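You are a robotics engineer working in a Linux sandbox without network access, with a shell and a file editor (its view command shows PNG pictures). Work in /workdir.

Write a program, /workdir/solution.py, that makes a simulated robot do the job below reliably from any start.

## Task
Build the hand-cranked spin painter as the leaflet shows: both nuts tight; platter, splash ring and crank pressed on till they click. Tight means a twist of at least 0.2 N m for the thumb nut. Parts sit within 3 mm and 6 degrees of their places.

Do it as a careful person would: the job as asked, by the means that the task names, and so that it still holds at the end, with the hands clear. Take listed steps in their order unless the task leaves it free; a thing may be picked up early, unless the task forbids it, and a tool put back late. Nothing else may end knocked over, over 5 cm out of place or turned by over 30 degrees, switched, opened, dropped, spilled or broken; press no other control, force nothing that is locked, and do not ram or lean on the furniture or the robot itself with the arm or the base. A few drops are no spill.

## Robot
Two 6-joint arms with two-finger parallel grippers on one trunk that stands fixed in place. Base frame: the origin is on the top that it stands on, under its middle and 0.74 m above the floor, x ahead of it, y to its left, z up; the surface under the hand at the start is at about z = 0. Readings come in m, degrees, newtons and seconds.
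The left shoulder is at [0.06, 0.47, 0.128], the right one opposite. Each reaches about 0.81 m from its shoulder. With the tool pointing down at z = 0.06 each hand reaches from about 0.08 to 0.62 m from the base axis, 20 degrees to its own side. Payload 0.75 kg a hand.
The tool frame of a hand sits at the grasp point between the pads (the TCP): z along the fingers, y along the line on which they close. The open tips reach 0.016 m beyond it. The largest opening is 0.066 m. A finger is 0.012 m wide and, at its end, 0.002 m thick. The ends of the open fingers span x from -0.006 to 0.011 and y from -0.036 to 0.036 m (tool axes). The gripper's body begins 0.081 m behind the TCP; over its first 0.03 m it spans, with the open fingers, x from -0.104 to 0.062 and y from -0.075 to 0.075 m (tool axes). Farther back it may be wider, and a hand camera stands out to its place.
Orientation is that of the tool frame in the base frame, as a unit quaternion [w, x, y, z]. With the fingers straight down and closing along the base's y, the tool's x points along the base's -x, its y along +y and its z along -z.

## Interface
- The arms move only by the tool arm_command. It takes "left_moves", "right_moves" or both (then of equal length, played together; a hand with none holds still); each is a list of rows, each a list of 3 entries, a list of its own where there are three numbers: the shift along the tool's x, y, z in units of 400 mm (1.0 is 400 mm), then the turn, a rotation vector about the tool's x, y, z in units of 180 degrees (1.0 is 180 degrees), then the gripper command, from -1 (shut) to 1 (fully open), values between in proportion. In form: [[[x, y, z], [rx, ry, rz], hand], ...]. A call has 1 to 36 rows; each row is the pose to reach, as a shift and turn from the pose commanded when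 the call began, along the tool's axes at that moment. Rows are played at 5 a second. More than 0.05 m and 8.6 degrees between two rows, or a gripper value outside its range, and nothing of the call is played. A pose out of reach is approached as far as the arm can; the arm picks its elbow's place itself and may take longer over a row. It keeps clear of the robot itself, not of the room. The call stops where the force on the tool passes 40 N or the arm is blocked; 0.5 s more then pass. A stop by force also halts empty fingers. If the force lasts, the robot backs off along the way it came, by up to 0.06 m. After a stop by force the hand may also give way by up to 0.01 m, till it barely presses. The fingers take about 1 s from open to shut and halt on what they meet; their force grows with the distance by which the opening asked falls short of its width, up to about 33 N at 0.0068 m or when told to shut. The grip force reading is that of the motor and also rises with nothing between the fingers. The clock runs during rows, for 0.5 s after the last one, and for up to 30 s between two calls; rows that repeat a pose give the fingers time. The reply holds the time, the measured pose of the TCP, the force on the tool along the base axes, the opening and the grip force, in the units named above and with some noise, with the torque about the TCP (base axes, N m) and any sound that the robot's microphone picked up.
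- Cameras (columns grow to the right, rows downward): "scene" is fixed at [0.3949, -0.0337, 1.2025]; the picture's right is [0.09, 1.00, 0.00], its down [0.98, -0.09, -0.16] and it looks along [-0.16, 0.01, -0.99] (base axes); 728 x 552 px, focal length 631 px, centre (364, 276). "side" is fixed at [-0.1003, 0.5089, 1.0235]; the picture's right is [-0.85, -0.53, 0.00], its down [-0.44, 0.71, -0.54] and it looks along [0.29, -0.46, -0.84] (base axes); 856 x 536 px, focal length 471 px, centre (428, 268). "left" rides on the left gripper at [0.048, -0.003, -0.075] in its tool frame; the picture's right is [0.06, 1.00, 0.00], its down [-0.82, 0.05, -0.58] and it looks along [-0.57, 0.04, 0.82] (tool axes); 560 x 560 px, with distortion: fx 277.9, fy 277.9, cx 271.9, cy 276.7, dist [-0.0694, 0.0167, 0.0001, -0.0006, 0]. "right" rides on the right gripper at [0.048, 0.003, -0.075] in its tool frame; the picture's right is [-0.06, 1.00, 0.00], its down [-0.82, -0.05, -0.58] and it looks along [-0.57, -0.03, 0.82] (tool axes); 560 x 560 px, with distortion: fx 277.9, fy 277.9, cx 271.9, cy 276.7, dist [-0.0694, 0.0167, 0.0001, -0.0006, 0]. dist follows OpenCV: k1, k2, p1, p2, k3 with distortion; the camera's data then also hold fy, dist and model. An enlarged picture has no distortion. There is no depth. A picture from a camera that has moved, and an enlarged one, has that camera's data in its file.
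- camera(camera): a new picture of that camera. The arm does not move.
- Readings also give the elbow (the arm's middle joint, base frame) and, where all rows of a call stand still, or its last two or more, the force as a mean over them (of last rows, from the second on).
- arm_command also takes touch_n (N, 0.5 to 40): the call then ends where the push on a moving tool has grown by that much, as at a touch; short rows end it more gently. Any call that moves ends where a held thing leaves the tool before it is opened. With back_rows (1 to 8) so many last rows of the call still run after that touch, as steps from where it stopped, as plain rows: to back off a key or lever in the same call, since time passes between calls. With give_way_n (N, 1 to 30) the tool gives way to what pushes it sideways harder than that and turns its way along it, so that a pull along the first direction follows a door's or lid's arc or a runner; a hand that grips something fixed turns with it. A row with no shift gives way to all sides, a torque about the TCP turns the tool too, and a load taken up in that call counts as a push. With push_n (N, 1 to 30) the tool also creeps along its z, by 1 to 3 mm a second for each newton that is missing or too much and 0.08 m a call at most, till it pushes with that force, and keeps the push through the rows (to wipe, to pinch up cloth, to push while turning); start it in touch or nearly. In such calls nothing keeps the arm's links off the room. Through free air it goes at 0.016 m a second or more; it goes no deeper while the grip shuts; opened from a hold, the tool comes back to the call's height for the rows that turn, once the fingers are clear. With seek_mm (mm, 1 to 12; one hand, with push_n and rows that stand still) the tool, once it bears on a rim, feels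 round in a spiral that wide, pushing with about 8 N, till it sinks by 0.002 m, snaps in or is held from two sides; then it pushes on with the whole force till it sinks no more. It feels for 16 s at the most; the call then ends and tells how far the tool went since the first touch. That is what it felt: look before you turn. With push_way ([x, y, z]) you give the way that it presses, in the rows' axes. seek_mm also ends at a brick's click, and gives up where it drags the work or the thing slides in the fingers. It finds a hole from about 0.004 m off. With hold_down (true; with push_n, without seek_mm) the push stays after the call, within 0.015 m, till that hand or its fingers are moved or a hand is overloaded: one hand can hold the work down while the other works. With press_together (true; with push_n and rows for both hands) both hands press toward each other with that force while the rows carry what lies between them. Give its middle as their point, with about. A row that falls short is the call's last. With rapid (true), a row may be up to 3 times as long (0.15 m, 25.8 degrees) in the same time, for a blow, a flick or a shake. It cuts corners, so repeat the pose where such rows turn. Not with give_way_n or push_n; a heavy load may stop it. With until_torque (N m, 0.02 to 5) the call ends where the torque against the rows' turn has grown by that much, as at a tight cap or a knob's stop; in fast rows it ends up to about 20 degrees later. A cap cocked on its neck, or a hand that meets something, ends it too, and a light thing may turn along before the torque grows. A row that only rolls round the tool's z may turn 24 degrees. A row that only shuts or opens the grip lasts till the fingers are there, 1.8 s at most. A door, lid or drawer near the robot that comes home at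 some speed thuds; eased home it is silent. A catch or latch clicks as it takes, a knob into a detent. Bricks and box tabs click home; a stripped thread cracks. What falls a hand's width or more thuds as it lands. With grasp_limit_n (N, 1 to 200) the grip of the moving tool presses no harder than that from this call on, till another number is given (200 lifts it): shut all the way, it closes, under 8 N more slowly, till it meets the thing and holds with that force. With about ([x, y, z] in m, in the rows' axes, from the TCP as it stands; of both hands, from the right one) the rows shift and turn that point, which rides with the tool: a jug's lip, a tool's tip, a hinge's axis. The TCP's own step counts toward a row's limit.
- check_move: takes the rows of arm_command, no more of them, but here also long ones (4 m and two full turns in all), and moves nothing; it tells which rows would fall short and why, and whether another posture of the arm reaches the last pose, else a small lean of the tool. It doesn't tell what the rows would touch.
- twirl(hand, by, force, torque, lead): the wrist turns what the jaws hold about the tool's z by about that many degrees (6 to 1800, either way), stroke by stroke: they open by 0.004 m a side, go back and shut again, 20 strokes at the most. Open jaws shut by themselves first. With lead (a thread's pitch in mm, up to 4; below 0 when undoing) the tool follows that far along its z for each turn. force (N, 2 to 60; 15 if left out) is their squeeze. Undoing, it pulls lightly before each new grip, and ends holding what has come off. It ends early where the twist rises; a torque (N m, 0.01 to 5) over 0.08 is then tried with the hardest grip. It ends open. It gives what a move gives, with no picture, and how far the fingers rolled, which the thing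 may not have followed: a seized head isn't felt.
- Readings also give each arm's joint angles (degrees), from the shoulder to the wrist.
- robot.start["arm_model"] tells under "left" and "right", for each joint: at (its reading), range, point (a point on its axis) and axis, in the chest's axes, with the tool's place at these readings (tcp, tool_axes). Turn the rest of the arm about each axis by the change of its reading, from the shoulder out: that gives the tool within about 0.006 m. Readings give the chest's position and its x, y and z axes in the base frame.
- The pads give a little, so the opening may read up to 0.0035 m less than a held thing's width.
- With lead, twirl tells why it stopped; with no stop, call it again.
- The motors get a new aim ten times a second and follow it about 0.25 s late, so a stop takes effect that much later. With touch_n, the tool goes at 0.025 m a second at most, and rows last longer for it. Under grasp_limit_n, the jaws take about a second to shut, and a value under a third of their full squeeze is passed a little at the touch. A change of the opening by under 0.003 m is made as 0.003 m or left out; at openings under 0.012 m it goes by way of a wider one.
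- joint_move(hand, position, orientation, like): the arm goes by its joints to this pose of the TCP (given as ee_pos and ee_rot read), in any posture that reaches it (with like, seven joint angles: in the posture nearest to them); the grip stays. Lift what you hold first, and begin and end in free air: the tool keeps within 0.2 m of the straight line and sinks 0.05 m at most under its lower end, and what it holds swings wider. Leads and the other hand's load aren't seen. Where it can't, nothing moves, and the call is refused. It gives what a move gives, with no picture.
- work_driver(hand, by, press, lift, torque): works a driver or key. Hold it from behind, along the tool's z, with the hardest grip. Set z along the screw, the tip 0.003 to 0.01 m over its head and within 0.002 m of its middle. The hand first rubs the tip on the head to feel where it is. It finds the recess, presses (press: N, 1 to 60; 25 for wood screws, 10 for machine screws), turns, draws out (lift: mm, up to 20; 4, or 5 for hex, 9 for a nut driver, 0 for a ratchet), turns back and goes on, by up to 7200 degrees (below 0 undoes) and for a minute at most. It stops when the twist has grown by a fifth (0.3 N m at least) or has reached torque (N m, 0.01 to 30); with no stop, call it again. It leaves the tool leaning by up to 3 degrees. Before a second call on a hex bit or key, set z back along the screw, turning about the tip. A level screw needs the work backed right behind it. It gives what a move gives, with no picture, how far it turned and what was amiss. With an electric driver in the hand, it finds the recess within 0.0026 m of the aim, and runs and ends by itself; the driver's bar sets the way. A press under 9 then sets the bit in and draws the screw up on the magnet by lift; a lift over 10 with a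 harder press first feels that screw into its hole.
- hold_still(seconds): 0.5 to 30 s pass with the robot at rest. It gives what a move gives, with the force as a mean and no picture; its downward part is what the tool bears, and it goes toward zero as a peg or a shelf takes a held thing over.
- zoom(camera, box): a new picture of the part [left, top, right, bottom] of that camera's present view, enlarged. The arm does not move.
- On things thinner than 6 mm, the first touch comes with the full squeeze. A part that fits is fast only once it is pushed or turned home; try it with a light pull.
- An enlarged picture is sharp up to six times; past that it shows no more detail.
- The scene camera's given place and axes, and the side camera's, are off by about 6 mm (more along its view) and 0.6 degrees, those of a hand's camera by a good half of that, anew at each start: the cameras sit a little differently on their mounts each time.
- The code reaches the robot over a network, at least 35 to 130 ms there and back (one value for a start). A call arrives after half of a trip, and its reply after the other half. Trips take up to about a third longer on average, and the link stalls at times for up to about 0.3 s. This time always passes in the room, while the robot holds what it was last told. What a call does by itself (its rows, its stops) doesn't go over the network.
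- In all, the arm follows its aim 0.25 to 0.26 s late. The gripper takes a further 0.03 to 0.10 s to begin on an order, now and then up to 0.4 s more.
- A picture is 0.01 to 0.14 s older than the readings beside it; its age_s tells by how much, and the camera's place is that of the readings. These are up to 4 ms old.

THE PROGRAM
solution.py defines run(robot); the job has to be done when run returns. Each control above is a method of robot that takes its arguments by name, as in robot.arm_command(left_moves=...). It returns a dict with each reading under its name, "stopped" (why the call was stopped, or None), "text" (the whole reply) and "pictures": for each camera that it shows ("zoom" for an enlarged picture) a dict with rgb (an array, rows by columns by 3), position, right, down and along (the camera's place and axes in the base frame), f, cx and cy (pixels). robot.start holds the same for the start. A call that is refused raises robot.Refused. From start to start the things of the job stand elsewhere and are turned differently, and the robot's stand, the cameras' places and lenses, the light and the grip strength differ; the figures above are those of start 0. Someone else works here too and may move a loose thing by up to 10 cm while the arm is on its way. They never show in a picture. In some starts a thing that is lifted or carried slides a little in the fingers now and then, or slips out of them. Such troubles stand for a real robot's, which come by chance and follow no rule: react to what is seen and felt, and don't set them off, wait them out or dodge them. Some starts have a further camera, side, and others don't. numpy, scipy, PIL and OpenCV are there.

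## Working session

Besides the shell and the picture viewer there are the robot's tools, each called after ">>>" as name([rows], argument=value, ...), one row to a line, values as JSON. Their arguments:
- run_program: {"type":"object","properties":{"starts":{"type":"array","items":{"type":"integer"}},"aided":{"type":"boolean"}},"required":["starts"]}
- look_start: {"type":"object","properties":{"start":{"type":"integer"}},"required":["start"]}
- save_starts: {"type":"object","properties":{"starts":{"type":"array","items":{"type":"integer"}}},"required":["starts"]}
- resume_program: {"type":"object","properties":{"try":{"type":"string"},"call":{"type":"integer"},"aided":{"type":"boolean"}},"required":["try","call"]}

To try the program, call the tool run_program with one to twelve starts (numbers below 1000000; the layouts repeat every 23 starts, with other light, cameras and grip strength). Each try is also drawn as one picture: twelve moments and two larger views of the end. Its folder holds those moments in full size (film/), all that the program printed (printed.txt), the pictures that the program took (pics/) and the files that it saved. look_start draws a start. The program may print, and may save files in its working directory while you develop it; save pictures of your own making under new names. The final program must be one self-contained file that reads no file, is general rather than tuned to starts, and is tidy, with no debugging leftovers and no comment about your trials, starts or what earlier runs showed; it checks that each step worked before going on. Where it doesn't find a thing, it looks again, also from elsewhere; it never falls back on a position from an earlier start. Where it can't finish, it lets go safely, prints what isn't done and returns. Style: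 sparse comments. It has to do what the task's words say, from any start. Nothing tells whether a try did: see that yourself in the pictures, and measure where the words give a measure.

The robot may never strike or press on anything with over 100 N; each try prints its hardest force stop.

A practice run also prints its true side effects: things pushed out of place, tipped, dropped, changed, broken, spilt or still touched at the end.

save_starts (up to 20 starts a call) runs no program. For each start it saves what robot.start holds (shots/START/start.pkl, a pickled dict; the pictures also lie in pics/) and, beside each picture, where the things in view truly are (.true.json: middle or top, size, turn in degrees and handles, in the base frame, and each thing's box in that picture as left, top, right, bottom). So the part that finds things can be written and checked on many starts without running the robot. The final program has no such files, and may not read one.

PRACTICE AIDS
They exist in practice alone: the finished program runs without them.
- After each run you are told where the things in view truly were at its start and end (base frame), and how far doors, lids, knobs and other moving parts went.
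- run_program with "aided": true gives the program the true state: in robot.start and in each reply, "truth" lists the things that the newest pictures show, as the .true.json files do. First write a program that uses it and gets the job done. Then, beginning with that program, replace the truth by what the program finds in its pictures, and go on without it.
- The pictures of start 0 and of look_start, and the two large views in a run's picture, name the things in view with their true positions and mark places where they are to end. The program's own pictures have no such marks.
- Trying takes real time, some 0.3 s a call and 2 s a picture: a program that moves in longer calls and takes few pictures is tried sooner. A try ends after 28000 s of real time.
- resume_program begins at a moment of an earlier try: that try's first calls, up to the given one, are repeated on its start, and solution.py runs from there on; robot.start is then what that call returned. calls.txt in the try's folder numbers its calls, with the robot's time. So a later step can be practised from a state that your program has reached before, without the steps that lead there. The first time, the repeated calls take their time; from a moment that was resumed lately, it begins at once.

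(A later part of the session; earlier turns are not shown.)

```bash
cd /workdir; grep -E "====|TROUBLE|GAVE|INJECT|plan |inspect|stopped|heard" runs/043_start7/dbg.txt | cut -c1-200
```

```text
 159 ==== seat 0 axle collar real 265 clock 168.1
 159 plan axle collar [232.1 -569.2 0.0 | 0.0 tilt 0.0] direct right 0.0 0.0 0.0 [-29. -13. 149.  -4.  43.   1.] [ 62.  18. 105.  -4.  57.  -3.]
 164       fit 3 inspect pic 93 (0.09 0.04 0.00 | 0.00 0.00 0.00) 0.77
 164 inspect axle collar [232.2 -569.1 0.0 | 0.0 tilt 0.0] 0.77 1.00 0.77 1
 172 INJECT drop axle collar True
 176 TROUBLE the axle collar has left the fingers
 194 plan axle collar [290.1 -589.6 0.0 | 0.0 tilt 0.0] direct right 0.0 0.0 0.0 [-27.  -3. 137.  -4.  44.   3.] [ 62.  18. 105.  -4.  57. -33.]
 199       fit 6 inspect pic 112 (-0.08 -0.16 0.00 | 0.00 0.00 0.00) 0.81
 199       fit 7 inspect pic 112 (-0.08 -0.16 0.00 | 0.00 0.00 0.00) 0.81
 199       fit 8 inspect pic 112 (-0.08 -0.16 0.00 | 0.00 0.00 -0.00) 0.81
 199       fit 9 inspect pic 112 (-0.08 -0.16 0.00 | 0.00 0.00 0.00) 0.80
 199       fit 10 inspect pic 112 (-3.66 -2.22 0.00 | -0.00 -0.00 4.86) 0.19
 199       fit 11 inspect pic 112 (-3.45 -4.55 0.00 | 0.00 -0.00 17.59) 0.20
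 199       fit 12 inspect pic 112 (-3.78 -4.06 0.00 | 0.00 -0.00 -2.31) 0.24
 199       fit 13 inspect pic 112 (1.50 4.92 0.00 | -0.00 -0.00 3.23) 0.24
 199       fit 14 inspect pic 112 (-0.55 5.08 0.00 | 0.00 -0.00 -16.66) 0.17
 199       fit 15 inspect pic 112 (1.58 -2.52 0.00 | 0.00 0.00 0.16) 0.15
 199       fit 16 inspect pic 112 (2.81 -2.21 0.00 | 0.00 0.00 -4.04) 0.13
 199       fit 17 inspect pic 112 (-1.31 -0.59 0.00 | 0.00 -0.00 8.92) 0.08
 199       fit 18 inspect pic 112 (-4.91 -1.43 0.00 | 0.00 -0.00 11.04) 0.15
 199       fit 19 inspect pic 112 (-4.24 -3.41 0.00 | 0.00 -0.00 7.61) 0.24
 199       fit 20 inspect pic 112 (0.77 5.02 0.00 | -0.00 0.00 -2.87) 0.14
 199       fit 21 inspect pic 112 (2.04 4.86 0.00 | -0.00 0.00 -9.47) 0.24
 199       fit 22 inspect pic 112 (0.53 -2.94 0.00 | -0.00 0.00 5.81) 0.20
 199       fit 23 inspect pic 112 (2.43 -2.47 0.00 | -0.00 0.00 -7.83) 0.15
 199       fit 24 inspect pic 112 (-1.51 -0.70 0.00 | -0.00 0.00 7.46) 0.12
 199       fit 25 inspect pic 112 (0.24 -1.74 0.00 | 0.00 0.00 0.00) 0.16
 199       fit 26 inspect pic 112 (0.18 -1.77 0.00 | 0.00 0.00 -0.00) 0.15
 199       fit 27 inspect pic 112 (0.24 -1.74 0.00 | 0.00 0.00 0.00) 0.16
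 199 inspect axle collar [290.0 -589.8 0.0 | 0.0 tilt 0.0] 0.81 1.00 0.81 22
 243 ==== seat 1 axle collar real 376 clock 259.9
 243 plan axle collar [276.8 -446.6 0.0 | 0.0 tilt 0.0] direct right 0.0 0.0 0.0 [  8. -10. 145.  -4.  43.  -7.] [ 58.  12. 113.  -4.  54.  -7.]
 248       fit 37 inspect pic 122 (-0.17 0.27 0.00 | 0.00 0.00 0.00) 0.83
 248       fit 38 inspect pic 122 (-0.16 0.27 0.00 | 0.00 0.00 0.00) 0.83
 248       fit 39 inspect pic 122 (-0.16 0.27 0.00 | 0.00 0.00 -0.00) 0.84
 248       fit 40 inspect pic 122 (-0.17 0.27 0.00 | 0.00 0.00 0.00) 0.82
 248       fit 41 inspect pic 122 (-3.74 0.81 0.00 | -0.00 -0.00 0.13) 0.15
 248       fit 42 inspect pic 122 (-4.55 -2.68 0.00 | -0.00 -0.00 0.34) 0.14
 248       fit 43 inspect pic 122 (-4.10 -3.68 0.00 | 0.00 0.00 -2.03) 0.15
 248       fit 44 inspect pic 122 (-0.36 -5.10 0.00 | 0.00 -0.00 11.47) 0.20
 248       fit 45 inspect pic 122 (1.21 -6.77 0.00 | 0.00 -0.00 6.11) 0.12
 248       fit 46 inspect pic 122 (-2.87 4.87 0.00 | 0.00 0.00 -3.39) 0.25
 248       fit 47 inspect pic 122 (0.96 -0.02 0.00 | 0.00 -0.00 4.05) 0.13
 248       fit 48 inspect pic 122 (-3.37 1.86 0.00 | 0.00 -0.00 4.31) 0.21
 248       fit 49 inspect pic 122 (-1.02 0.04 0.00 | -0.00 -0.00 -2.23) 0.06
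 248       fit 50 inspect pic 122 (-2.61 -2.26 0.00 | -0.00 -0.00 -7.16) 0.19
 248       fit 51 inspect pic 122 (-1.89 -3.10 0.00 | 0.00 -0.00 -12.57) 0.13
 248       fit 52 inspect pic 122 (-0.65 -5.05 0.00 | 0.00 -0.00 1.94) 0.25
 248       fit 53 inspect pic 122 (-2.45 4.65 0.00 | 0.00 0.00 -6.31) 0.12
 248       fit 54 inspect pic 122 (-1.56 5.71 0.00 | -0.00 0.00 -15.34) 0.25
 248       fit 55 inspect pic 122 (2.50 -0.84 0.00 | -0.00 0.00 -2.76) 0.12
 248       fit 56 inspect pic 122 (1.15 -0.84 0.00 | 0.00 0.00 0.00) 0.20
 248       fit 57 inspect pic 122 (0.57 -1.11 0.00 | 0.00 0.00 -0.00) 0.22
 248       fit 58 inspect pic 122 (0.51 -1.13 0.00 | 0.00 0.00 0.00) 0.21
 248 inspect axle collar [276.7 -446.3 0.0 | 0.0 tilt 0.0] 0.83 1.00 0.83 22
 285 ==== seat 2 axle collar real 420 clock 297.1
 285 plan axle collar [332.9 -541.5 0.0 | 0.0 tilt 0.0] direct right 0.0 0.0 0.0 [-14.   1. 133.  -4.  45.  31.] [ 48.   3. 127.  -4.  50.  -1.]
 290       fit 70 inspect pic 132 (0.32 0.03 0.00 | 0.00 0.00 0.00) 0.77
 290       fit 71 inspect pic 132 (0.32 0.03 0.00 | 0.00 0.00 0.00) 0.77
 290       fit 72 inspect pic 132 (0.32 0.03 0.00 | 0.00 0.00 -0.00) 0.77
 290       fit 73 inspect pic 132 (0.33 0.02 0.00 | 0.00 0.00 0.00) 0.76
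 290       fit 74 inspect pic 132 (-4.70 -2.09 0.00 | 0.00 0.00 12.89) 0.19
 290       fit 75 inspect pic 132 (-4.12 -2.80 0.00 | 0.00 0.00 4.34) 0.17
 290       fit 76 inspect pic 132 (3.82 3.82 0.00 | 0.00 -0.00 2.07) 0.15
 290       fit 77 inspect pic 132 (2.30 4.86 0.00 | -0.00 0.00 -14.24) 0.20
 290       fit 78 inspect pic 132 (0.87 -3.03 0.00 | 0.00 0.00 0.52) 0.18
 290       fit 79 inspect pic 132 (0.52 -3.07 0.00 | 0.00 0.00 -12.61) 0.19
 290       fit 80 inspect pic 132 (2.50 -2.85 0.00 | 0.00 0.00 -4.04) 0.16
 290       fit 81 inspect pic 132 (-3.66 0.66 0.00 | 0.00 -0.00 9.48) 0.10
 290       fit 82 inspect pic 132 (-4.60 -3.08 0.00 | 0.00 -0.00 10.43) 0.22
 290       fit 83 inspect pic 132 (-3.29 -4.88 0.00 | -0.00 -0.00 -12.43) 0.20
 290       fit 84 inspect pic 132 (3.69 4.21 0.00 | -0.00 0.00 -2.85) 0.21
 290       fit 85 inspect pic 132 (-0.01 -3.05 0.00 | 0.00 0.00 12.15) 0.18
 290       fit 86 inspect pic 132 (1.06 -2.66 0.00 | 0.00 0.00 5.24) 0.20
 290       fit 87 inspect pic 132 (2.56 -2.61 0.00 | 0.00 0.00 -3.89) 0.15
 290       fit 88 inspect pic 132 (2.75 -2.00 0.00 | 0.00 0.00 -2.21) 0.16
 290       fit 89 inspect pic 132 (2.07 -1.79 0.00 | 0.00 0.00 0.00) 0.17
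 290       fit 90 inspect pic 132 (1.42 -0.67 0.00 | 0.00 0.00 -0.00) 0.17
 290       fit 91 inspect pic 132 (1.73 0.04 0.00 | 0.00 0.00 0.00) 0.20
 290 inspect axle collar [333.3 -541.4 0.0 | 0.0 tilt 0.0] 0.77 1.00 0.77 22
 321 ==== seat 3 small gear real 459 clock 329.9
 321 plan small gear [325.9 -612.5 0.0 | 1.8 tilt 0.0] direct right 0.0 0.0 0.0 [-27.   2. 128.  -4.  48. -29.] [ 62.  16. 103.  -4.  60.  -3.]
 326       fit 101 inspect pic 142 (0.34 -0.19 0.00 | 0.00 0.00 0.61) 0.64
 326 inspect small gear [326.3 -612.7 0.0 | 2.4 tilt 0.0] 0.64 0.97 0.64 1
 336 INJECT drop small gear True
 340 TROUBLE the small gear has left the fingers
 358 TROUBLE no hand can bring the small gear
 374 TROUBLE no hand can bring the small gear
 390 TROUBLE no hand can bring the small gear
 406 TROUBLE no hand can bring the small gear
 422 plan small gear [284.2 -615.6 19.4 | 3.2 tilt 105.0] direct right 28.5 16.8 11.7 [ -79.    1.  161.   81.   54. -157.] [ 85.  27. 102. -51.  77. -48.]
 428       fit 104 inspect pic 225 (-0.97 -0.82 0.00 | 0.00 -0.00 -0.57) 0.61
 428       fit 105 inspect pic 225 (1.62 -4.96 0.00 | 0.00 0.00 6.42) 0.16
 428       fit 106 inspect pic 225 (7.05 1.40 0.00 | 0.00 0.00 -11.49) 0.16
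 428       fit 107 inspect pic 225 (8.66 -2.93 0.00 | -0.00 0.00 10.98) 0.21
 428       fit 108 inspect pic 225 (8.52 7.10 0.00 | -0.00 0.00 -14.77) 0.24
 428       fit 109 inspect pic 225 (8.98 4.99 0.00 | -0.00 0.00 -13.00) 0.17
 428       fit 110 inspect pic 225 (6.19 5.15 0.00 | 0.00 0.00 -14.77) 0.17
 428       fit 111 inspect pic 225 (-1.68 -4.33 0.00 | -0.00 0.00 -6.97) 0.18
 428       fit 112 inspect pic 225 (-4.20 5.49 0.00 | -0.00 -0.00 -7.78) 0.14
 428       fit 113 inspect pic 225 (-0.29 -0.40 0.00 | 0.00 -0.00 7.94) 0.13
 428       fit 114 inspect pic 225 (-0.46 5.21 0.00 | -0.00 -0.00 14.70) 0.60
 428       fit 115 inspect pic 225 (-0.52 -4.33 0.00 | 0.00 -0.00 -9.45) 0.61
 428       fit 116 inspect pic 225 (0.59 -6.09 0.00 | -0.00 -0.00 -14.50) 0.18
 428       fit 117 inspect pic 225 (-1.01 -4.01 0.00 | 0.00 -0.00 16.70) 0.16
 428       fit 118 inspect pic 225 (3.99 -6.12 0.00 | 0.00 0.00 -5.20) 0.15
 428       fit 119 inspect pic 225 (1.68 -4.32 0.00 | -0.00 0.00 -3.92) 0.15
 428       fit 120 inspect pic 225 (-6.03 0.30 0.00 | 0.00 0.00 -10.52) 0.17
 428       fit 121 inspect pic 225 (8.93 5.35 0.00 | -0.00 0.00 14.09) 0.14
 428       fit 122 inspect pic 225 (7.75 4.46 0.00 | 0.00 0.00 8.04) 0.13
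 428       fit 123 inspect pic 225 (8.02 4.52 0.00 | 0.00 0.00 10.13) 0.15
 428 inspect small gear [283.3 -616.4 19.4 | 2.6 tilt 105.0] 0.61 1.00 0.61 20
 507 ==== seat 4 medium gear real 862 clock 567.8
 507 plan medium gear [573.6 -437.7 0.0 | -6.8 tilt 0.0] direct right 0.1 0.0 0.1 [ 5. 38. 72. -4. 70. -4.] [ 58.  10. 113.  -4.  57. -14.]
 513       fit 145 inspect pic 247 (0.57 0.15 0.00 | 0.00 0.00 -0.01) 0.81
 513 inspect medium gear [574.1 -437.6 0.0 | -6.8 tilt 0.0] 0.81 0.98 0.81 1
 524 INJECT drop medium gear True
 528 TROUBLE the medium gear has left the fingers
 546 plan medium gear [575.0 -436.0 0.0 | -5.9 tilt 0.0] direct right 0.2 0.0 0.2 [  5.  38.  71.  -4.  70. -19.] [ 59.   9. 113.  -4.  57. -59.]
 552       fit 149 inspect pic 267 (0.37 0.13 0.00 | 0.00 0.00 0.04) 0.81
 552       fit 150 inspect pic 267 (0.37 0.13 0.00 | 0.00 0.00 -5.87) 0.82
 552 inspect medium gear [575.4 -435.9 0.0 | -5.9 tilt 0.0] 0.81 0.98 0.81 2
 593 ==== seat 5 large gear real 981 clock 655.0
 593 plan large gear [435.6 -444.7 0.0 | -0.2 tilt 0.0] direct right 0.1 0.0 0.1 [  5.  14. 111.  -4.  53.  -4.] [ 48.   0. 125.  -4.  54.  22.]
 599       fit 162 inspect pic 279 (0.28 0.04 0.00 | 0.00 0.00 -0.07) 0.79
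 599 inspect large gear [435.9 -444.7 0.0 | -0.3 tilt 0.0] 0.79 0.99 0.79 1
 630 ==== seat 6 long spacer real 1027 clock 687.6
 630 plan long spacer [220.3 -486.9 0.0 | 0.0 tilt 0.0] direct right 0.0 0.0 0.0 [ -5. -25. 154.  -4.  50.  -5.] [68. 28. 84. -4. 67.  2.]
 635       fit 172 inspect pic 289 (0.26 0.33 0.00 | 0.00 0.00 0.00) 0.89
 635 inspect long spacer [220.6 -486.6 0.0 | 0.0 tilt 0.0] 0.89 0.75 0.89 1
 643 INJECT drop long spacer False
 646 TROUBLE the long spacer has left the fingers
 664 plan long spacer [154.5 -262.3 0.0 | 0.0 tilt 0.0] direct right 0.0 0.0 0.0 [ 68. -10. 142.  -4.  48.  -7.] [ 69.  28.  84.  -4.  67. -28.]
 669       fit 175 inspect pic 308 (0.03 -0.24 0.00 | 0.00 0.00 0.00) 0.93
 669       fit 176 inspect pic 308 (0.03 -0.25 0.00 | 0.00 0.00 0.00) 0.93
 669       fit 177 inspect pic 308 (0.01 -0.12 0.00 | 0.00 0.00 -0.00) 0.94
 669       fit 178 inspect pic 308 (-0.06 0.00 0.00 | 0.00 0.00 0.00) 0.93
 669       fit 179 inspect pic 308 (5.82 5.04 0.00 | 0.00 0.00 -1.48) 0.35
 669       fit 180 inspect pic 308 (4.79 -4.24 0.00 | 0.00 0.00 -19.49) 0.21
 669       fit 181 inspect pic 308 (-0.24 -4.16 0.00 | 0.00 0.00 7.43) 0.13
 669       fit 182 inspect pic 308 (3.73 1.92 0.00 | 0.00 0.00 14.23) 0.17
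 669       fit 183 inspect pic 308 (-2.38 -3.13 0.00 | -0.00 -0.00 -5.57) 0.19
 669       fit 184 inspect pic 308 (-7.45 1.09 0.00 | -0.00 -0.00 -13.11) 0.12
 669       fit 185 inspect pic 308 (-5.03 3.36 0.00 | 0.00 0.00 6.15) 0.33
 669       fit 186 inspect pic 308 (-5.11 4.26 0.00 | -0.00 -0.00 -10.44) 0.12
 669       fit 187 inspect pic 308 (6.07 1.79 0.00 | -0.00 -0.00 -11.72) 0.23
 669       fit 188 inspect pic 308 (-5.18 0.12 0.00 | 0.00 -0.00 6.15) 0.10
 669       fit 189 inspect pic 308 (-0.29 3.14 0.00 | 0.00 0.00 6.92) 0.14
 669       fit 190 inspect pic 308 (-2.39 -3.07 0.00 | 0.00 0.00 5.04) 0.18
 669       fit 191 inspect pic 308 (3.67 -2.32 0.00 | -0.00 0.00 -14.01) 0.15
 669       fit 192 inspect pic 308 (-6.51 2.79 0.00 | 0.00 0.00 18.23) 0.33
 669       fit 193 inspect pic 308 (-4.41 6.89 0.00 | -0.00 -0.00 1.21) 0.13
 669       fit 194 inspect pic 308 (1.54 -1.81 0.00 | 0.00 0.00 0.00) 0.27
 669       fit 195 inspect pic 308 (1.52 -1.50 0.00 | 0.00 0.00 -0.00) 0.28
 669       fit 196 inspect pic 308 (1.46 -1.23 0.00 | 0.00 0.00 0.00) 0.29
 669       fit 197 inspect pic 308 (7.25 5.59 0.00 | -0.00 0.00 -0.64) 0.29
 669       fit 198 inspect pic 308 (6.27 -3.91 0.00 | 0.00 -0.00 -19.83) 0.22
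 669       fit 199 inspect pic 308 (-1.75 -6.22 0.00 | 0.00 0.00 10.54) 0.09
 669       fit 200 inspect pic 308 (1.78 4.26 0.00 | -0.00 0.00 2.24) 0.13
 669       fit 201 inspect pic 308 (-0.36 -5.73 0.00 | 0.00 -0.00 -4.41) 0.14
 669       fit 202 inspect pic 308 (-6.07 1.66 0.00 | -0.00 -0.00 -16.26) 0.11
 669       fit 203 inspect pic 308 (-3.47 8.26 0.00 | 0.00 -0.00 0.99) 0.16
 669       fit 204 inspect pic 308 (-1.14 4.88 0.00 | -0.00 -0.00 -5.66) 0.09
 669       fit 205 inspect pic 308 (7.64 -2.92 0.00 | -0.00 -0.00 -5.65) 0.17
 669       fit 206 inspect pic 308 (-2.49 6.34 0.00 | -0.00 -0.00 11.68) 0.10
 669       fit 207 inspect pic 308 (-4.24 -4.38 0.00 | -0.00 -0.00 1.54) 0.11
 669       fit 208 inspect pic 308 (-0.81 -8.00 0.00 | -0.00 -0.00 6.27) 0.11
 669       fit 209 inspect pic 308 (6.34 -7.64 0.00 | 0.00 -0.00 -17.86) 0.12
 669       fit 210 inspect pic 308 (-7.53 3.81 0.00 | -0.00 0.00 16.75) 0.27
 669       fit 211 inspect pic 308 (-1.73 3.95 0.00 | -0.00 0.00 6.05) 0.09
 669 inspect long spacer [154.5 -262.5 0.0 | 0.0 tilt 0.0] 0.93 0.83 0.93 37
 716 ==== seat 7 long spacer real 1178 clock 782.8
 716 plan long spacer [193.5 -466.3 11.0 | -37.8 tilt 90.0] direct right 21.8 4.0 17.8 [-17.  -0. 141.   7.  67.  14.] [  -5.   13.  135.   48.   76. -150.]
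 721       fit 222 inspect pic 319 (0.36 -0.13 0.00 | -0.00 -0.00 -0.57) 0.78
 721       fit 223 inspect pic 319 (5.60 -0.66 0.00 | 0.00 0.00 0.00) 0.09
 721       fit 224 inspect pic 319 (5.59 -0.70 0.00 | 0.00 0.00 -0.00) 0.11
 721       fit 225 inspect pic 319 (4.52 -4.08 0.00 | 0.00 0.00 0.00) 0.14
 721       fit 226 inspect pic 319 (3.64 -2.71 0.00 | -0.00 -0.00 -13.29) 0.14
 721       fit 227 inspect pic 319 (3.05 5.26 0.00 | -0.00 -0.00 -13.35) 0.14
 721       fit 228 inspect pic 319 (2.47 2.05 0.00 | 0.00 0.00 -12.24) 0.09
 721       fit 229 inspect pic 319 (3.06 2.53 0.00 | -0.00 -0.00 -20.17) 0.30
 721       fit 230 inspect pic 319 (7.42 -2.87 0.00 | 0.00 -0.00 -14.00) 0.12
 721       fit 231 inspect pic 319 (5.21 3.99 0.00 | -0.00 -0.00 21.41) 0.70
 721       fit 232 inspect pic 319 (-0.16 -0.80 0.00 | -0.00 0.00 -2.41) 0.78
 721       fit 233 inspect pic 319 (-2.48 -6.87 0.00 | -0.00 -0.00 -23.35) 0.30
 721       fit 234 inspect pic 319 (3.52 -4.20 0.00 | -0.00 -0.00 -13.33) 0.11
 721       fit 235 inspect pic 319 (5.24 3.13 0.00 | 0.00 -0.00 15.45) 0.30
 721       fit 236 inspect pic 319 (1.33 -4.40 0.00 | -0.00 0.00 19.45) 0.06
 721       fit 237 inspect pic 319 (6.42 -5.43 0.00 | 0.00 0.00 9.78) 0.15
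 721       fit 238 inspect pic 319 (-1.65 -2.79 0.00 | -0.00 -0.00 7.89) 0.13
 721       fit 239 inspect pic 319 (-1.76 -2.40 0.00 | -0.00 0.00 9.60) 0.78
 721       fit 240 inspect pic 319 (2.52 3.48 0.00 | 0.00 0.00 -14.40) 0.78
 721       fit 241 inspect pic 319 (5.41 0.26 0.00 | 0.00 0.00 0.00) 0.19
 721       fit 242 inspect pic 319 (5.40 0.44 0.00 | 0.00 0.00 -0.00) 0.17
< truncated lines 196-551 >
...humb nut [392.2 -287.6 0.0 | 4.7 tilt 0.0] direct right 1.7 0.0 1.7 [ 30.  16. 112.  -4.  51.  26.] [ 33. -13. 133.  -4.  58. -66.]
1442       fit 651 inspect pic 553 (0.40 -1.40 0.00 | 0.00 0.00 -16.08) 0.19
1442       fit 652 inspect pic 553 (0.14 -1.27 0.00 | 0.00 0.00 -20.72) 0.20
1442       fit 653 inspect pic 553 (0.16 -1.08 0.00 | 0.00 0.00 -19.28) 0.21
1442       fit 654 inspect pic 553 (0.33 1.01 0.00 | -0.00 0.00 3.56) 0.22
1442       fit 655 inspect pic 553 (1.37 1.82 0.00 | 0.00 0.00 1.24) 0.17
1442       fit 656 inspect pic 553 (-0.16 4.23 0.00 | 0.00 -0.00 -19.67) 0.15
1442       fit 657 inspect pic 553 (0.56 2.22 0.00 | -0.00 -0.00 -5.40) 0.17
1442       fit 658 inspect pic 553 (1.41 5.43 0.00 | 0.00 0.00 0.90) 0.18
1442       fit 659 inspect pic 553 (-1.70 5.09 0.00 | 0.00 -0.00 -10.74) 0.22
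1442       fit 660 inspect pic 553 (1.83 -3.74 0.00 | 0.00 -0.00 -16.52) 0.16
1442       fit 661 inspect pic 553 (-1.93 0.98 0.00 | 0.00 -0.00 -14.34) 0.12
1442       fit 662 inspect pic 553 (1.39 0.97 0.00 | -0.00 -0.00 -6.22) 0.17
1442       fit 663 inspect pic 553 (2.29 2.14 0.00 | 0.00 -0.00 -2.56) 0.15
1442       fit 664 inspect pic 553 (-3.00 -5.15 0.00 | 0.00 0.00 18.03) 0.15
1442       fit 665 inspect pic 553 (0.31 -5.07 0.00 | 0.00 -0.00 0.91) 0.14
1442       fit 666 inspect pic 553 (-0.70 0.84 0.00 | 0.00 -0.00 12.34) 0.30
1442       fit 667 inspect pic 553 (2.61 -0.30 0.00 | 0.00 0.00 -2.12) 0.15
1442       fit 668 inspect pic 553 (-0.63 0.06 0.00 | -0.00 -0.00 14.21) 0.18
1442       fit 669 inspect pic 553 (-0.02 -0.29 0.00 | 0.00 0.00 -1.62) 0.19
1442       fit 670 inspect pic 553 (-0.29 -0.30 0.00 | 0.00 0.00 -1.31) 0.20
1442 inspect thumb nut [387.5 -279.2 13.1 | -59.7 tilt 90.0] 0.30 0.62 0.19 20
1442 TROUBLE the thumb nut was not where it had been seen
1442 GAVE UP
1443 ==== seat 13 splash tub real 2643 clock 1638.9
1443 plan splash tub [222.9 92.8 0.0 | 0.0 tilt 0.0] direct right 1.0 0.5 0.5 [75. 47. 57. -4. 65.  0.] [ 66.   6. 112. -12.  54.  46.]
1448       fit 673 inspect pic 556 (-0.09 0.19 0.00 | 0.00 0.00 0.00) 0.70
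1448 inspect splash tub [222.8 93.0 0.0 | 0.0 tilt 0.0] 0.70 0.91 0.70 1
1505 ==== seat 14 platter real 2703 clock 1691.0
1505 plan platter [195.9 233.1 0.0 | 5.7 tilt 0.0] relay [125.0 60.0 0.0 | -75.0 tilt 0.0] left 0.0 0.0 0.0 [-61.  -2. 133.   0.  49.  27.] [-81.  21. 100.   0.  59.  -2.]
1508       fit 690 inspect pic 565 (-0.27 0.04 0.00 | 0.00 0.00 -0.37) 0.70
1508 inspect platter [195.6 233.1 0.0 | 5.3 tilt 0.0] 0.70 1.00 0.70 1
1516 INJECT drop platter True
1520 TROUBLE the platter has left the fingers
1538 plan platter [196.6 241.6 0.0 | 5.5 tilt 0.0] relay [125.0 60.0 0.0 | -105.0 tilt 0.0] left 0.0 0.0 0.0 [-60.  -3. 134.   0.  49.  28.] [-81.  21. 100.   0.  59.  27.]
1540       fit 691 inspect pic 582 (-0.26 -0.03 0.00 | 0.00 0.00 0.32) 0.68
1540       fit 692 inspect pic 582 (-0.35 -0.04 0.00 | 0.00 0.00 5.80) 0.68
1540       fit 693 inspect pic 582 (-0.03 0.03 0.00 | 0.00 0.00 -4.59) 0.43
1540       fit 694 inspect pic 582 (0.05 0.01 0.00 | 0.00 0.00 -2.17) 0.40
1540       fit 695 inspect pic 582 (0.17 0.30 0.00 | 0.00 0.00 6.77) 0.46
1540       fit 696 inspect pic 582 (0.88 -0.31 0.00 | 0.00 0.00 1.94) 0.21
1540       fit 697 inspect pic 582 (1.26 0.76 0.00 | 0.00 0.00 -4.33) 0.20
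1540       fit 698 inspect pic 582 (4.04 1.28 0.00 | -0.00 -0.00 11.75) 0.25
1540       fit 699 inspect pic 582 (2.04 2.43 0.00 | -0.00 -0.00 7.07) 0.26
1540       fit 700 inspect pic 582 (0.03 2.72 0.00 | -0.00 -0.00 -1.02) 0.29
1540       fit 701 inspect pic 582 (-2.00 2.38 0.00 | -0.00 -0.00 -6.96) 0.27
1540       fit 702 inspect pic 582 (-4.07 1.24 0.00 | 0.00 -0.00 -11.00) 0.24
1540       fit 703 inspect pic 582 (-2.78 0.41 0.00 | -0.00 -0.00 -6.90) 0.20
1540       fit 704 inspect pic 582 (-1.66 0.75 0.00 | -0.00 0.00 -1.11) 0.23
1540       fit 705 inspect pic 582 (-1.19 -0.00 0.00 | -0.00 -0.00 -8.28) 0.18
1540       fit 706 inspect pic 582 (0.40 1.11 0.00 | -0.00 -0.00 0.90) 0.19
1540       fit 707 inspect pic 582 (-1.56 1.24 0.00 | -0.00 -0.00 6.21) 0.22
1540       fit 708 inspect pic 582 (0.92 0.88 0.00 | -0.00 0.00 -11.40) 0.24
1540       fit 709 inspect pic 582 (2.84 -5.20 0.00 | -0.00 0.00 -8.53) 0.19
1540       fit 710 inspect pic 582 (-0.34 -0.83 0.00 | 0.00 -0.00 4.05) 0.18
1540       fit 711 inspect pic 582 (1.18 -0.40 0.00 | 0.00 0.00 -0.96) 0.19
1540       fit 712 inspect pic 582 (2.39 1.15 0.00 | -0.00 0.00 -2.32) 0.19
1540       fit 713 inspect pic 582 (4.04 1.61 0.00 | -0.00 -0.00 7.96) 0.25
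1540       fit 714 inspect pic 582 (1.93 2.03 0.00 | -0.00 0.00 5.92) 0.27
1540       fit 715 inspect pic 582 (0.00 3.24 0.00 | -0.00 -0.00 -4.15) 0.26
1540       fit 716 inspect pic 582 (-2.02 2.82 0.00 | -0.00 -0.00 -6.95) 0.25
1540       fit 717 inspect pic 582 (-3.64 1.66 0.00 | 0.00 -0.00 -2.16) 0.23
1540       fit 718 inspect pic 582 (-0.87 0.40 0.00 | -0.00 -0.00 -1.99) 0.28
1540       fit 719 inspect pic 582 (-2.36 -0.37 0.00 | 0.00 0.00 -13.60) 0.22
1540       fit 720 inspect pic 582 (-1.66 0.35 0.00 | 0.00 0.00 -3.78) 0.17
1540       fit 721 inspect pic 582 (-0.42 1.26 0.00 | 0.00 -0.00 7.17) 0.20
1540       fit 722 inspect pic 582 (-2.00 0.83 0.00 | -0.00 -0.00 1.61) 0.20
1540       fit 723 inspect pic 582 (0.79 1.53 0.00 | 0.00 0.00 1.20) 0.16
1540       fit 724 inspect pic 582 (-1.95 -0.33 0.00 | -0.00 -0.00 9.72) 0.17
1540       fit 725 inspect pic 582 (0.33 0.42 0.00 | -0.00 0.00 1.07) 0.22
1540       fit 726 inspect pic 582 (1.19 0.38 0.00 | 0.00 -0.00 0.70) 0.19
1540       fit 727 inspect pic 582 (2.80 1.14 0.00 | -0.00 0.00 4.44) 0.18
1540       fit 728 inspect pic 582 (3.73 1.58 0.00 | -0.00 0.00 6.88) 0.24
1540       fit 729 inspect pic 582 (1.93 2.79 0.00 | -0.00 -0.00 -2.94) 0.26
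1540       fit 730 inspect pic 582 (-0.34 3.18 0.00 | 0.00 -0.00 -9.41) 0.25
1540       fit 731 inspect pic 582 (-2.02 2.81 0.00 | 0.00 -0.00 -0.19) 0.26
1540       fit 732 inspect pic 582 (-3.94 1.57 0.00 | 0.00 -0.00 -9.15) 0.26
1540       fit 733 inspect pic 582 (-6.35 -1.07 0.00 | -0.00 0.00 -10.55) 0.24
1540       fit 734 inspect pic 582 (-1.65 -0.01 0.00 | 0.00 0.00 -0.80) 0.19
1540       fit 735 inspect pic 582 (-0.38 0.38 0.00 | 0.00 -0.00 -8.31) 0.18
1540       fit 736 inspect pic 582 (0.78 1.68 0.00 | -0.00 0.00 -4.68) 0.23
1540       fit 737 inspect pic 582 (-2.40 1.65 0.00 | -0.00 0.00 0.65) 0.16
1540       fit 738 inspect pic 582 (-0.87 0.78 0.00 | -0.00 0.00 -0.78) 0.18
1540       fit 739 inspect pic 582 (-2.02 0.83 0.00 | -0.00 0.00 4.86) 0.23
1540       fit 740 inspect pic 582 (-0.36 0.48 0.00 | -0.00 0.00 -0.10) 0.18
1540       fit 741 inspect pic 582 (1.63 -0.39 0.00 | -0.00 0.00 4.81) 0.18
1540       fit 742 inspect pic 582 (1.50 0.07 0.00 | 0.00 -0.00 1.73) 0.24
1540       fit 743 inspect pic 582 (3.95 2.35 0.00 | -0.00 -0.00 2.09) 0.20
1540       fit 744 inspect pic 582 (1.60 3.25 0.00 | -0.00 -0.00 -5.42) 0.26
1540       fit 745 inspect pic 582 (-0.00 3.67 0.00 | -0.00 -0.00 3.76) 0.24
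1540       fit 746 inspect pic 582 (-2.72 2.86 0.00 | 0.00 0.00 -6.85) 0.26
1540       fit 747 inspect pic 582 (-4.43 1.88 0.00 | -0.00 -0.00 -6.22) 0.23
1540       fit 748 inspect pic 582 (-3.57 0.39 0.00 | -0.00 -0.00 -5.88) 0.19
1540       fit 749 inspect pic 582 (-1.65 -0.44 0.00 | -0.00 -0.00 -5.21) 0.19
1540       fit 750 inspect pic 582 (-0.45 0.83 0.00 | 0.00 -0.00 -2.46) 0.22
1540       fit 751 inspect pic 582 (-0.49 0.07 0.00 | -0.00 -0.00 -7.16) 0.19
1540       fit 752 inspect pic 582 (-1.58 0.44 0.00 | -0.00 -0.00 0.99) 0.17
1540       fit 753 inspect pic 582 (-1.71 -0.02 0.00 | 0.00 -0.00 7.29) 0.22
1540       fit 754 inspect pic 582 (-0.03 0.44 0.00 | 0.00 -0.00 0.05) 0.18
1540       fit 755 inspect pic 582 (0.40 -1.22 0.00 | 0.00 0.00 9.78) 0.17
1540 inspect platter [196.3 241.6 0.0 | 5.9 tilt 0.0] 0.68 1.00 0.68 65
1558 plan platter [125.0 60.4 0.0 | -15.0 tilt 0.0] direct right 0.0 0.0 0.0 [84. 43. 62. -4. 74.  9.] [ 63.   9. 103.  -4.  68. -36.]
1564       fit 760 inspect pic 587 (-4.84 -0.04 0.00 | 0.00 0.00 -0.48) 0.62
1564       fit 761 inspect pic 587 (-4.74 -0.01 0.00 | 0.00 0.00 2.62) 0.51
1564       fit 762 inspect pic 587 (-4.59 0.03 0.00 | 0.00 0.00 -3.30) 0.47
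1564       fit 763 inspect pic 587 (-4.26 0.01 0.00 | 0.00 0.00 7.77) 0.48
1564       fit 764 inspect pic 587 (-4.08 0.04 0.00 | 0.00 0.00 2.75) 0.58
1564       fit 765 inspect pic 587 (-4.83 -0.20 0.00 | 0.00 -0.00 -3.94) 0.21
1564       fit 766 inspect pic 587 (2.02 5.93 0.00 | -0.00 0.00 -2.67) 0.12
1564       fit 767 inspect pic 587 (-3.20 -3.27 0.00 | -0.00 -0.00 4.09) 0.16
1564       fit 768 inspect pic 587 (-3.57 -0.46 0.00 | -0.00 -0.00 1.27) 0.25
1564       fit 769 inspect pic 587 (-4.04 -0.32 0.00 | -0.00 0.00 0.57) 0.15
1564       fit 770 inspect pic 587 (-4.36 0.38 0.00 | -0.00 -0.00 0.83) 0.14
1564       fit 771 inspect pic 587 (-5.55 1.26 0.00 | -0.00 -0.00 8.09) 0.23
1564       fit 772 inspect pic 587 (-2.82 0.83 0.00 | -0.00 -0.00 -3.38) 0.27
1564       fit 773 inspect pic 587 (-7.68 0.11 0.00 | 0.00 -0.00 -2.82) 0.17
1564       fit 774 inspect pic 587 (-7.98 0.37 0.00 | -0.00 -0.00 -8.01) 0.18
1564       fit 775 inspect pic 587 (-6.40 -0.52 0.00 | -0.00 -0.00 -1.13) 0.27
1564       fit 776 inspect pic 587 (-4.77 -1.46 0.00 | -0.00 -0.00 -9.70) 0.28
1564       fit 777 inspect pic 587 (-3.15 -1.61 0.00 | 0.00 0.00 -8.32) 0.21
1564       fit 778 inspect pic 587 (-2.40 -5.97 0.00 | -0.00 0.00 -3.02) 0.19
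1564       fit 779 inspect pic 587 (-2.75 -0.82 0.00 | 0.00 -0.00 -10.74) 0.17
1564       fit 780 inspect pic 587 (4.89 -1.63 0.00 | 0.00 0.00 -0.91) 0.16
1564       fit 781 inspect pic 587 (-4.43 -0.41 0.00 | -0.00 -0.00 2.32) 0.14
1564       fit 782 inspect pic 587 (-4.58 -0.74 0.00 | -0.00 -0.00 6.02) 0.25
1564       fit 783 inspect pic 587 (-3.99 -0.77 0.00 | -0.00 0.00 -0.49) 0.15
1564       fit 784 inspect pic 587 (-5.99 -0.89 0.00 | -0.00 -0.00 2.27) 0.12
1564       fit 785 inspect pic 587 (-4.08 1.11 0.00 | -0.00 0.00 10.61) 0.22
1564       fit 786 inspect pic 587 (-3.30 0.71 0.00 | 0.00 0.00 -0.93) 0.26
1564       fit 787 inspect pic 587 (-8.06 0.07 0.00 | -0.00 -0.00 4.92) 0.15
1564       fit 788 inspect pic 587 (-5.55 0.40 0.00 | 0.00 0.00 -11.69) 0.16
1564       fit 789 inspect pic 587 (-7.93 0.78 0.00 | 0.00 0.00 11.62) 0.23
1564       fit 790 inspect pic 587 (-6.40 -0.74 0.00 | 0.00 0.00 -1.11) 0.25
1564       fit 791 inspect pic 587 (-4.89 -1.61 0.00 | -0.00 -0.00 0.37) 0.23
1564       fit 792 inspect pic 587 (-3.21 -2.13 0.00 | 0.00 0.00 -1.13) 0.20
1564       fit 793 inspect pic 587 (-1.98 -6.05 0.00 | -0.00 -0.00 1.34) 0.19
1564       fit 794 inspect pic 587 (-3.18 -0.40 0.00 | 0.00 0.00 -4.70) 0.23
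1564       fit 795 inspect pic 587 (-2.48 -2.76 0.00 | 0.00 -0.00 -16.93) 0.16
1564       fit 796 inspect pic 587 (-5.20 -1.59 0.00 | -0.00 0.00 9.41) 0.24
1564       fit 797 inspect pic 587 (-4.81 0.02 0.00 | -0.00 0.00 -4.65) 0.19
1564       fit 798 inspect pic 587 (-4.00 -0.39 0.00 | 0.00 -0.00 -2.47) 0.14
1564       fit 799 inspect pic 587 (-3.48 0.07 0.00 | 0.00 0.00 10.04) 0.18
1564       fit 800 inspect pic 587 (-3.21 -0.41 0.00 | 0.00 -0.00 3.00) 0.23
1564       fit 801 inspect pic 587 (-7.22 -0.85 0.00 | -0.00 -0.00 -5.60) 0.15
1564       fit 802 inspect pic 587 (-4.33 -0.05 0.00 | -0.00 0.00 -12.72) 0.16
1564       fit 803 inspect pic 587 (-7.17 0.77 0.00 | 0.00 0.00 2.95) 0.21
1564       fit 804 inspect pic 587 (-8.03 0.05 0.00 | 0.00 0.00 3.06) 0.25
1564       fit 805 inspect pic 587 (-6.76 -1.12 0.00 | 0.00 0.00 4.13) 0.23
1564       fit 806 inspect pic 587 (-5.17 -1.98 0.00 | -0.00 0.00 0.78) 0.20
1564       fit 807 inspect pic 587 (-3.13 -1.96 0.00 | 0.00 0.00 -3.00) 0.25
1564       fit 808 inspect pic 587 (0.04 -1.18 0.00 | -0.00 -0.00 -9.93) 0.23
1564       fit 809 inspect pic 587 (1.28 -4.81 0.00 | -0.00 0.00 -8.04) 0.18
1564       fit 810 inspect pic 587 (-5.31 -0.08 0.00 | -0.00 0.00 6.31) 0.28
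1564       fit 811 inspect pic 587 (-4.46 0.12 0.00 | -0.00 -0.00 -3.88) 0.22
1564       fit 812 inspect pic 587 (-3.61 -1.71 0.00 | -0.00 -0.00 -6.35) 0.15
1564       fit 813 inspect pic 587 (-4.01 -0.29 0.00 | -0.00 0.00 -2.87) 0.15
1564       fit 814 inspect pic 587 (-3.90 0.45 0.00 | -0.00 -0.00 -1.17) 0.25
1564       fit 815 inspect pic 587 (-4.78 0.76 0.00 | 0.00 -0.00 0.36) 0.15
1564       fit 816 inspect pic 587 (-7.19 -0.02 0.00 | -0.00 -0.00 0.46) 0.14
1564       fit 817 inspect pic 587 (-6.05 0.71 0.00 | -0.00 -0.00 -1.52) 0.20
1564       fit 818 inspect pic 587 (-3.52 -0.18 0.00 | -0.00 -0.00 -7.66) 0.26
1564       fit 819 inspect pic 587 (-8.13 -0.56 0.00 | -0.00 -0.00 -10.56) 0.21
1564       fit 820 inspect pic 587 (-6.75 -1.61 0.00 | 0.00 0.00 -2.08) 0.22
1564       fit 821 inspect pic 587 (-5.07 -2.39 0.00 | 0.00 -0.00 8.08) 0.24
1564       fit 822 inspect pic 587 (-2.64 -1.87 0.00 | 0.00 -0.00 -13.98) 0.26
1564       fit 823 inspect pic 587 (-1.96 -6.09 0.00 | 0.00 -0.00 -2.30) 0.20
1564       fit 824 inspect pic 587 (0.25 -4.33 0.00 | 0.00 0.00 -6.14) 0.16
1564 inspect platter [120.2 60.3 0.0 | -15.5 tilt 0.0] 0.62 1.00 0.62 65
1601    [arm_command] heard: snap
1606 ==== seat 15 small blank canvas real 2900 clock 1816.0
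1606 plan small blank canvas [155.4 342.2 0.0 | 74.1 tilt 0.0] relay [125.0 60.0 0.0 | -105.0 tilt 0.0] left 0.8 0.1 0.0 [-53. -21. 155.   0.  46. -33.] [-81.  22. 101.   0.  57.  27.]
1609       fit 832 inspect pic 595 (-1.05 1.64 0.00 | 0.00 0.00 1.58) 0.82
1609 inspect small blank canvas [154.3 343.9 0.0 | 75.7 tilt 0.0] 0.82 1.00 0.82 1
1656 INJECT drop small blank canvas True
1657    [arm_command] heard: thud
1660 TROUBLE the small blank canvas has left the fingers
1661 TROUBLE the arm did not get where it was sent
1662 TROUBLE the arm did not get where it was sent
1663 TROUBLE the arm did not get where it was sent
1664 TROUBLE the arm did not get where it was sent
1665 TROUBLE the arm did not get where it was sent
1665 GAVE UP
1665 ==== seat 16 splash ring real 2938 clock 1881.2
1665 plan splash ring [410.5 133.5 0.0 | 0.0 tilt 0.0] relay [170.0 105.0 0.0 | 105.0 tilt 0.0] left 1.2 0.0 0.0 [-50.  34.  79.   0.  67.  -1.] [-80.  17. 109.   1.  55.  -2.]
1666 TROUBLE the arm did not get where it was sent
1667 TROUBLE the arm did not get where it was sent
1668 TROUBLE the arm did not get where it was sent
1669 TROUBLE the arm did not get where it was sent
1670 TROUBLE the arm did not get where it was sent
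1671 TROUBLE the arm did not get where it was sent
1671 GAVE UP
1671 ==== seat 17 crank real 2942 clock 1888.5
1671 plan crank [501.9 -550.0 12.0 | 12.5 tilt 90.0] relay [170.0 105.0 12.0 | 45.0 tilt 90.0] right 20.2 0.1 0.4 [-11.  24.  96.  -2.  55. -24.] [81. 53. 45. -6. 78. 36.]
1672 TROUBLE the arm did not get where it was sent
1673 TROUBLE the arm did not get where it was sent
1674 TROUBLE the arm did not get where it was sent
1675 TROUBLE the arm did not get where it was sent
1676 TROUBLE the arm did not get where it was sent
1677 TROUBLE the arm did not get where it was sent
1677 GAVE UP
```

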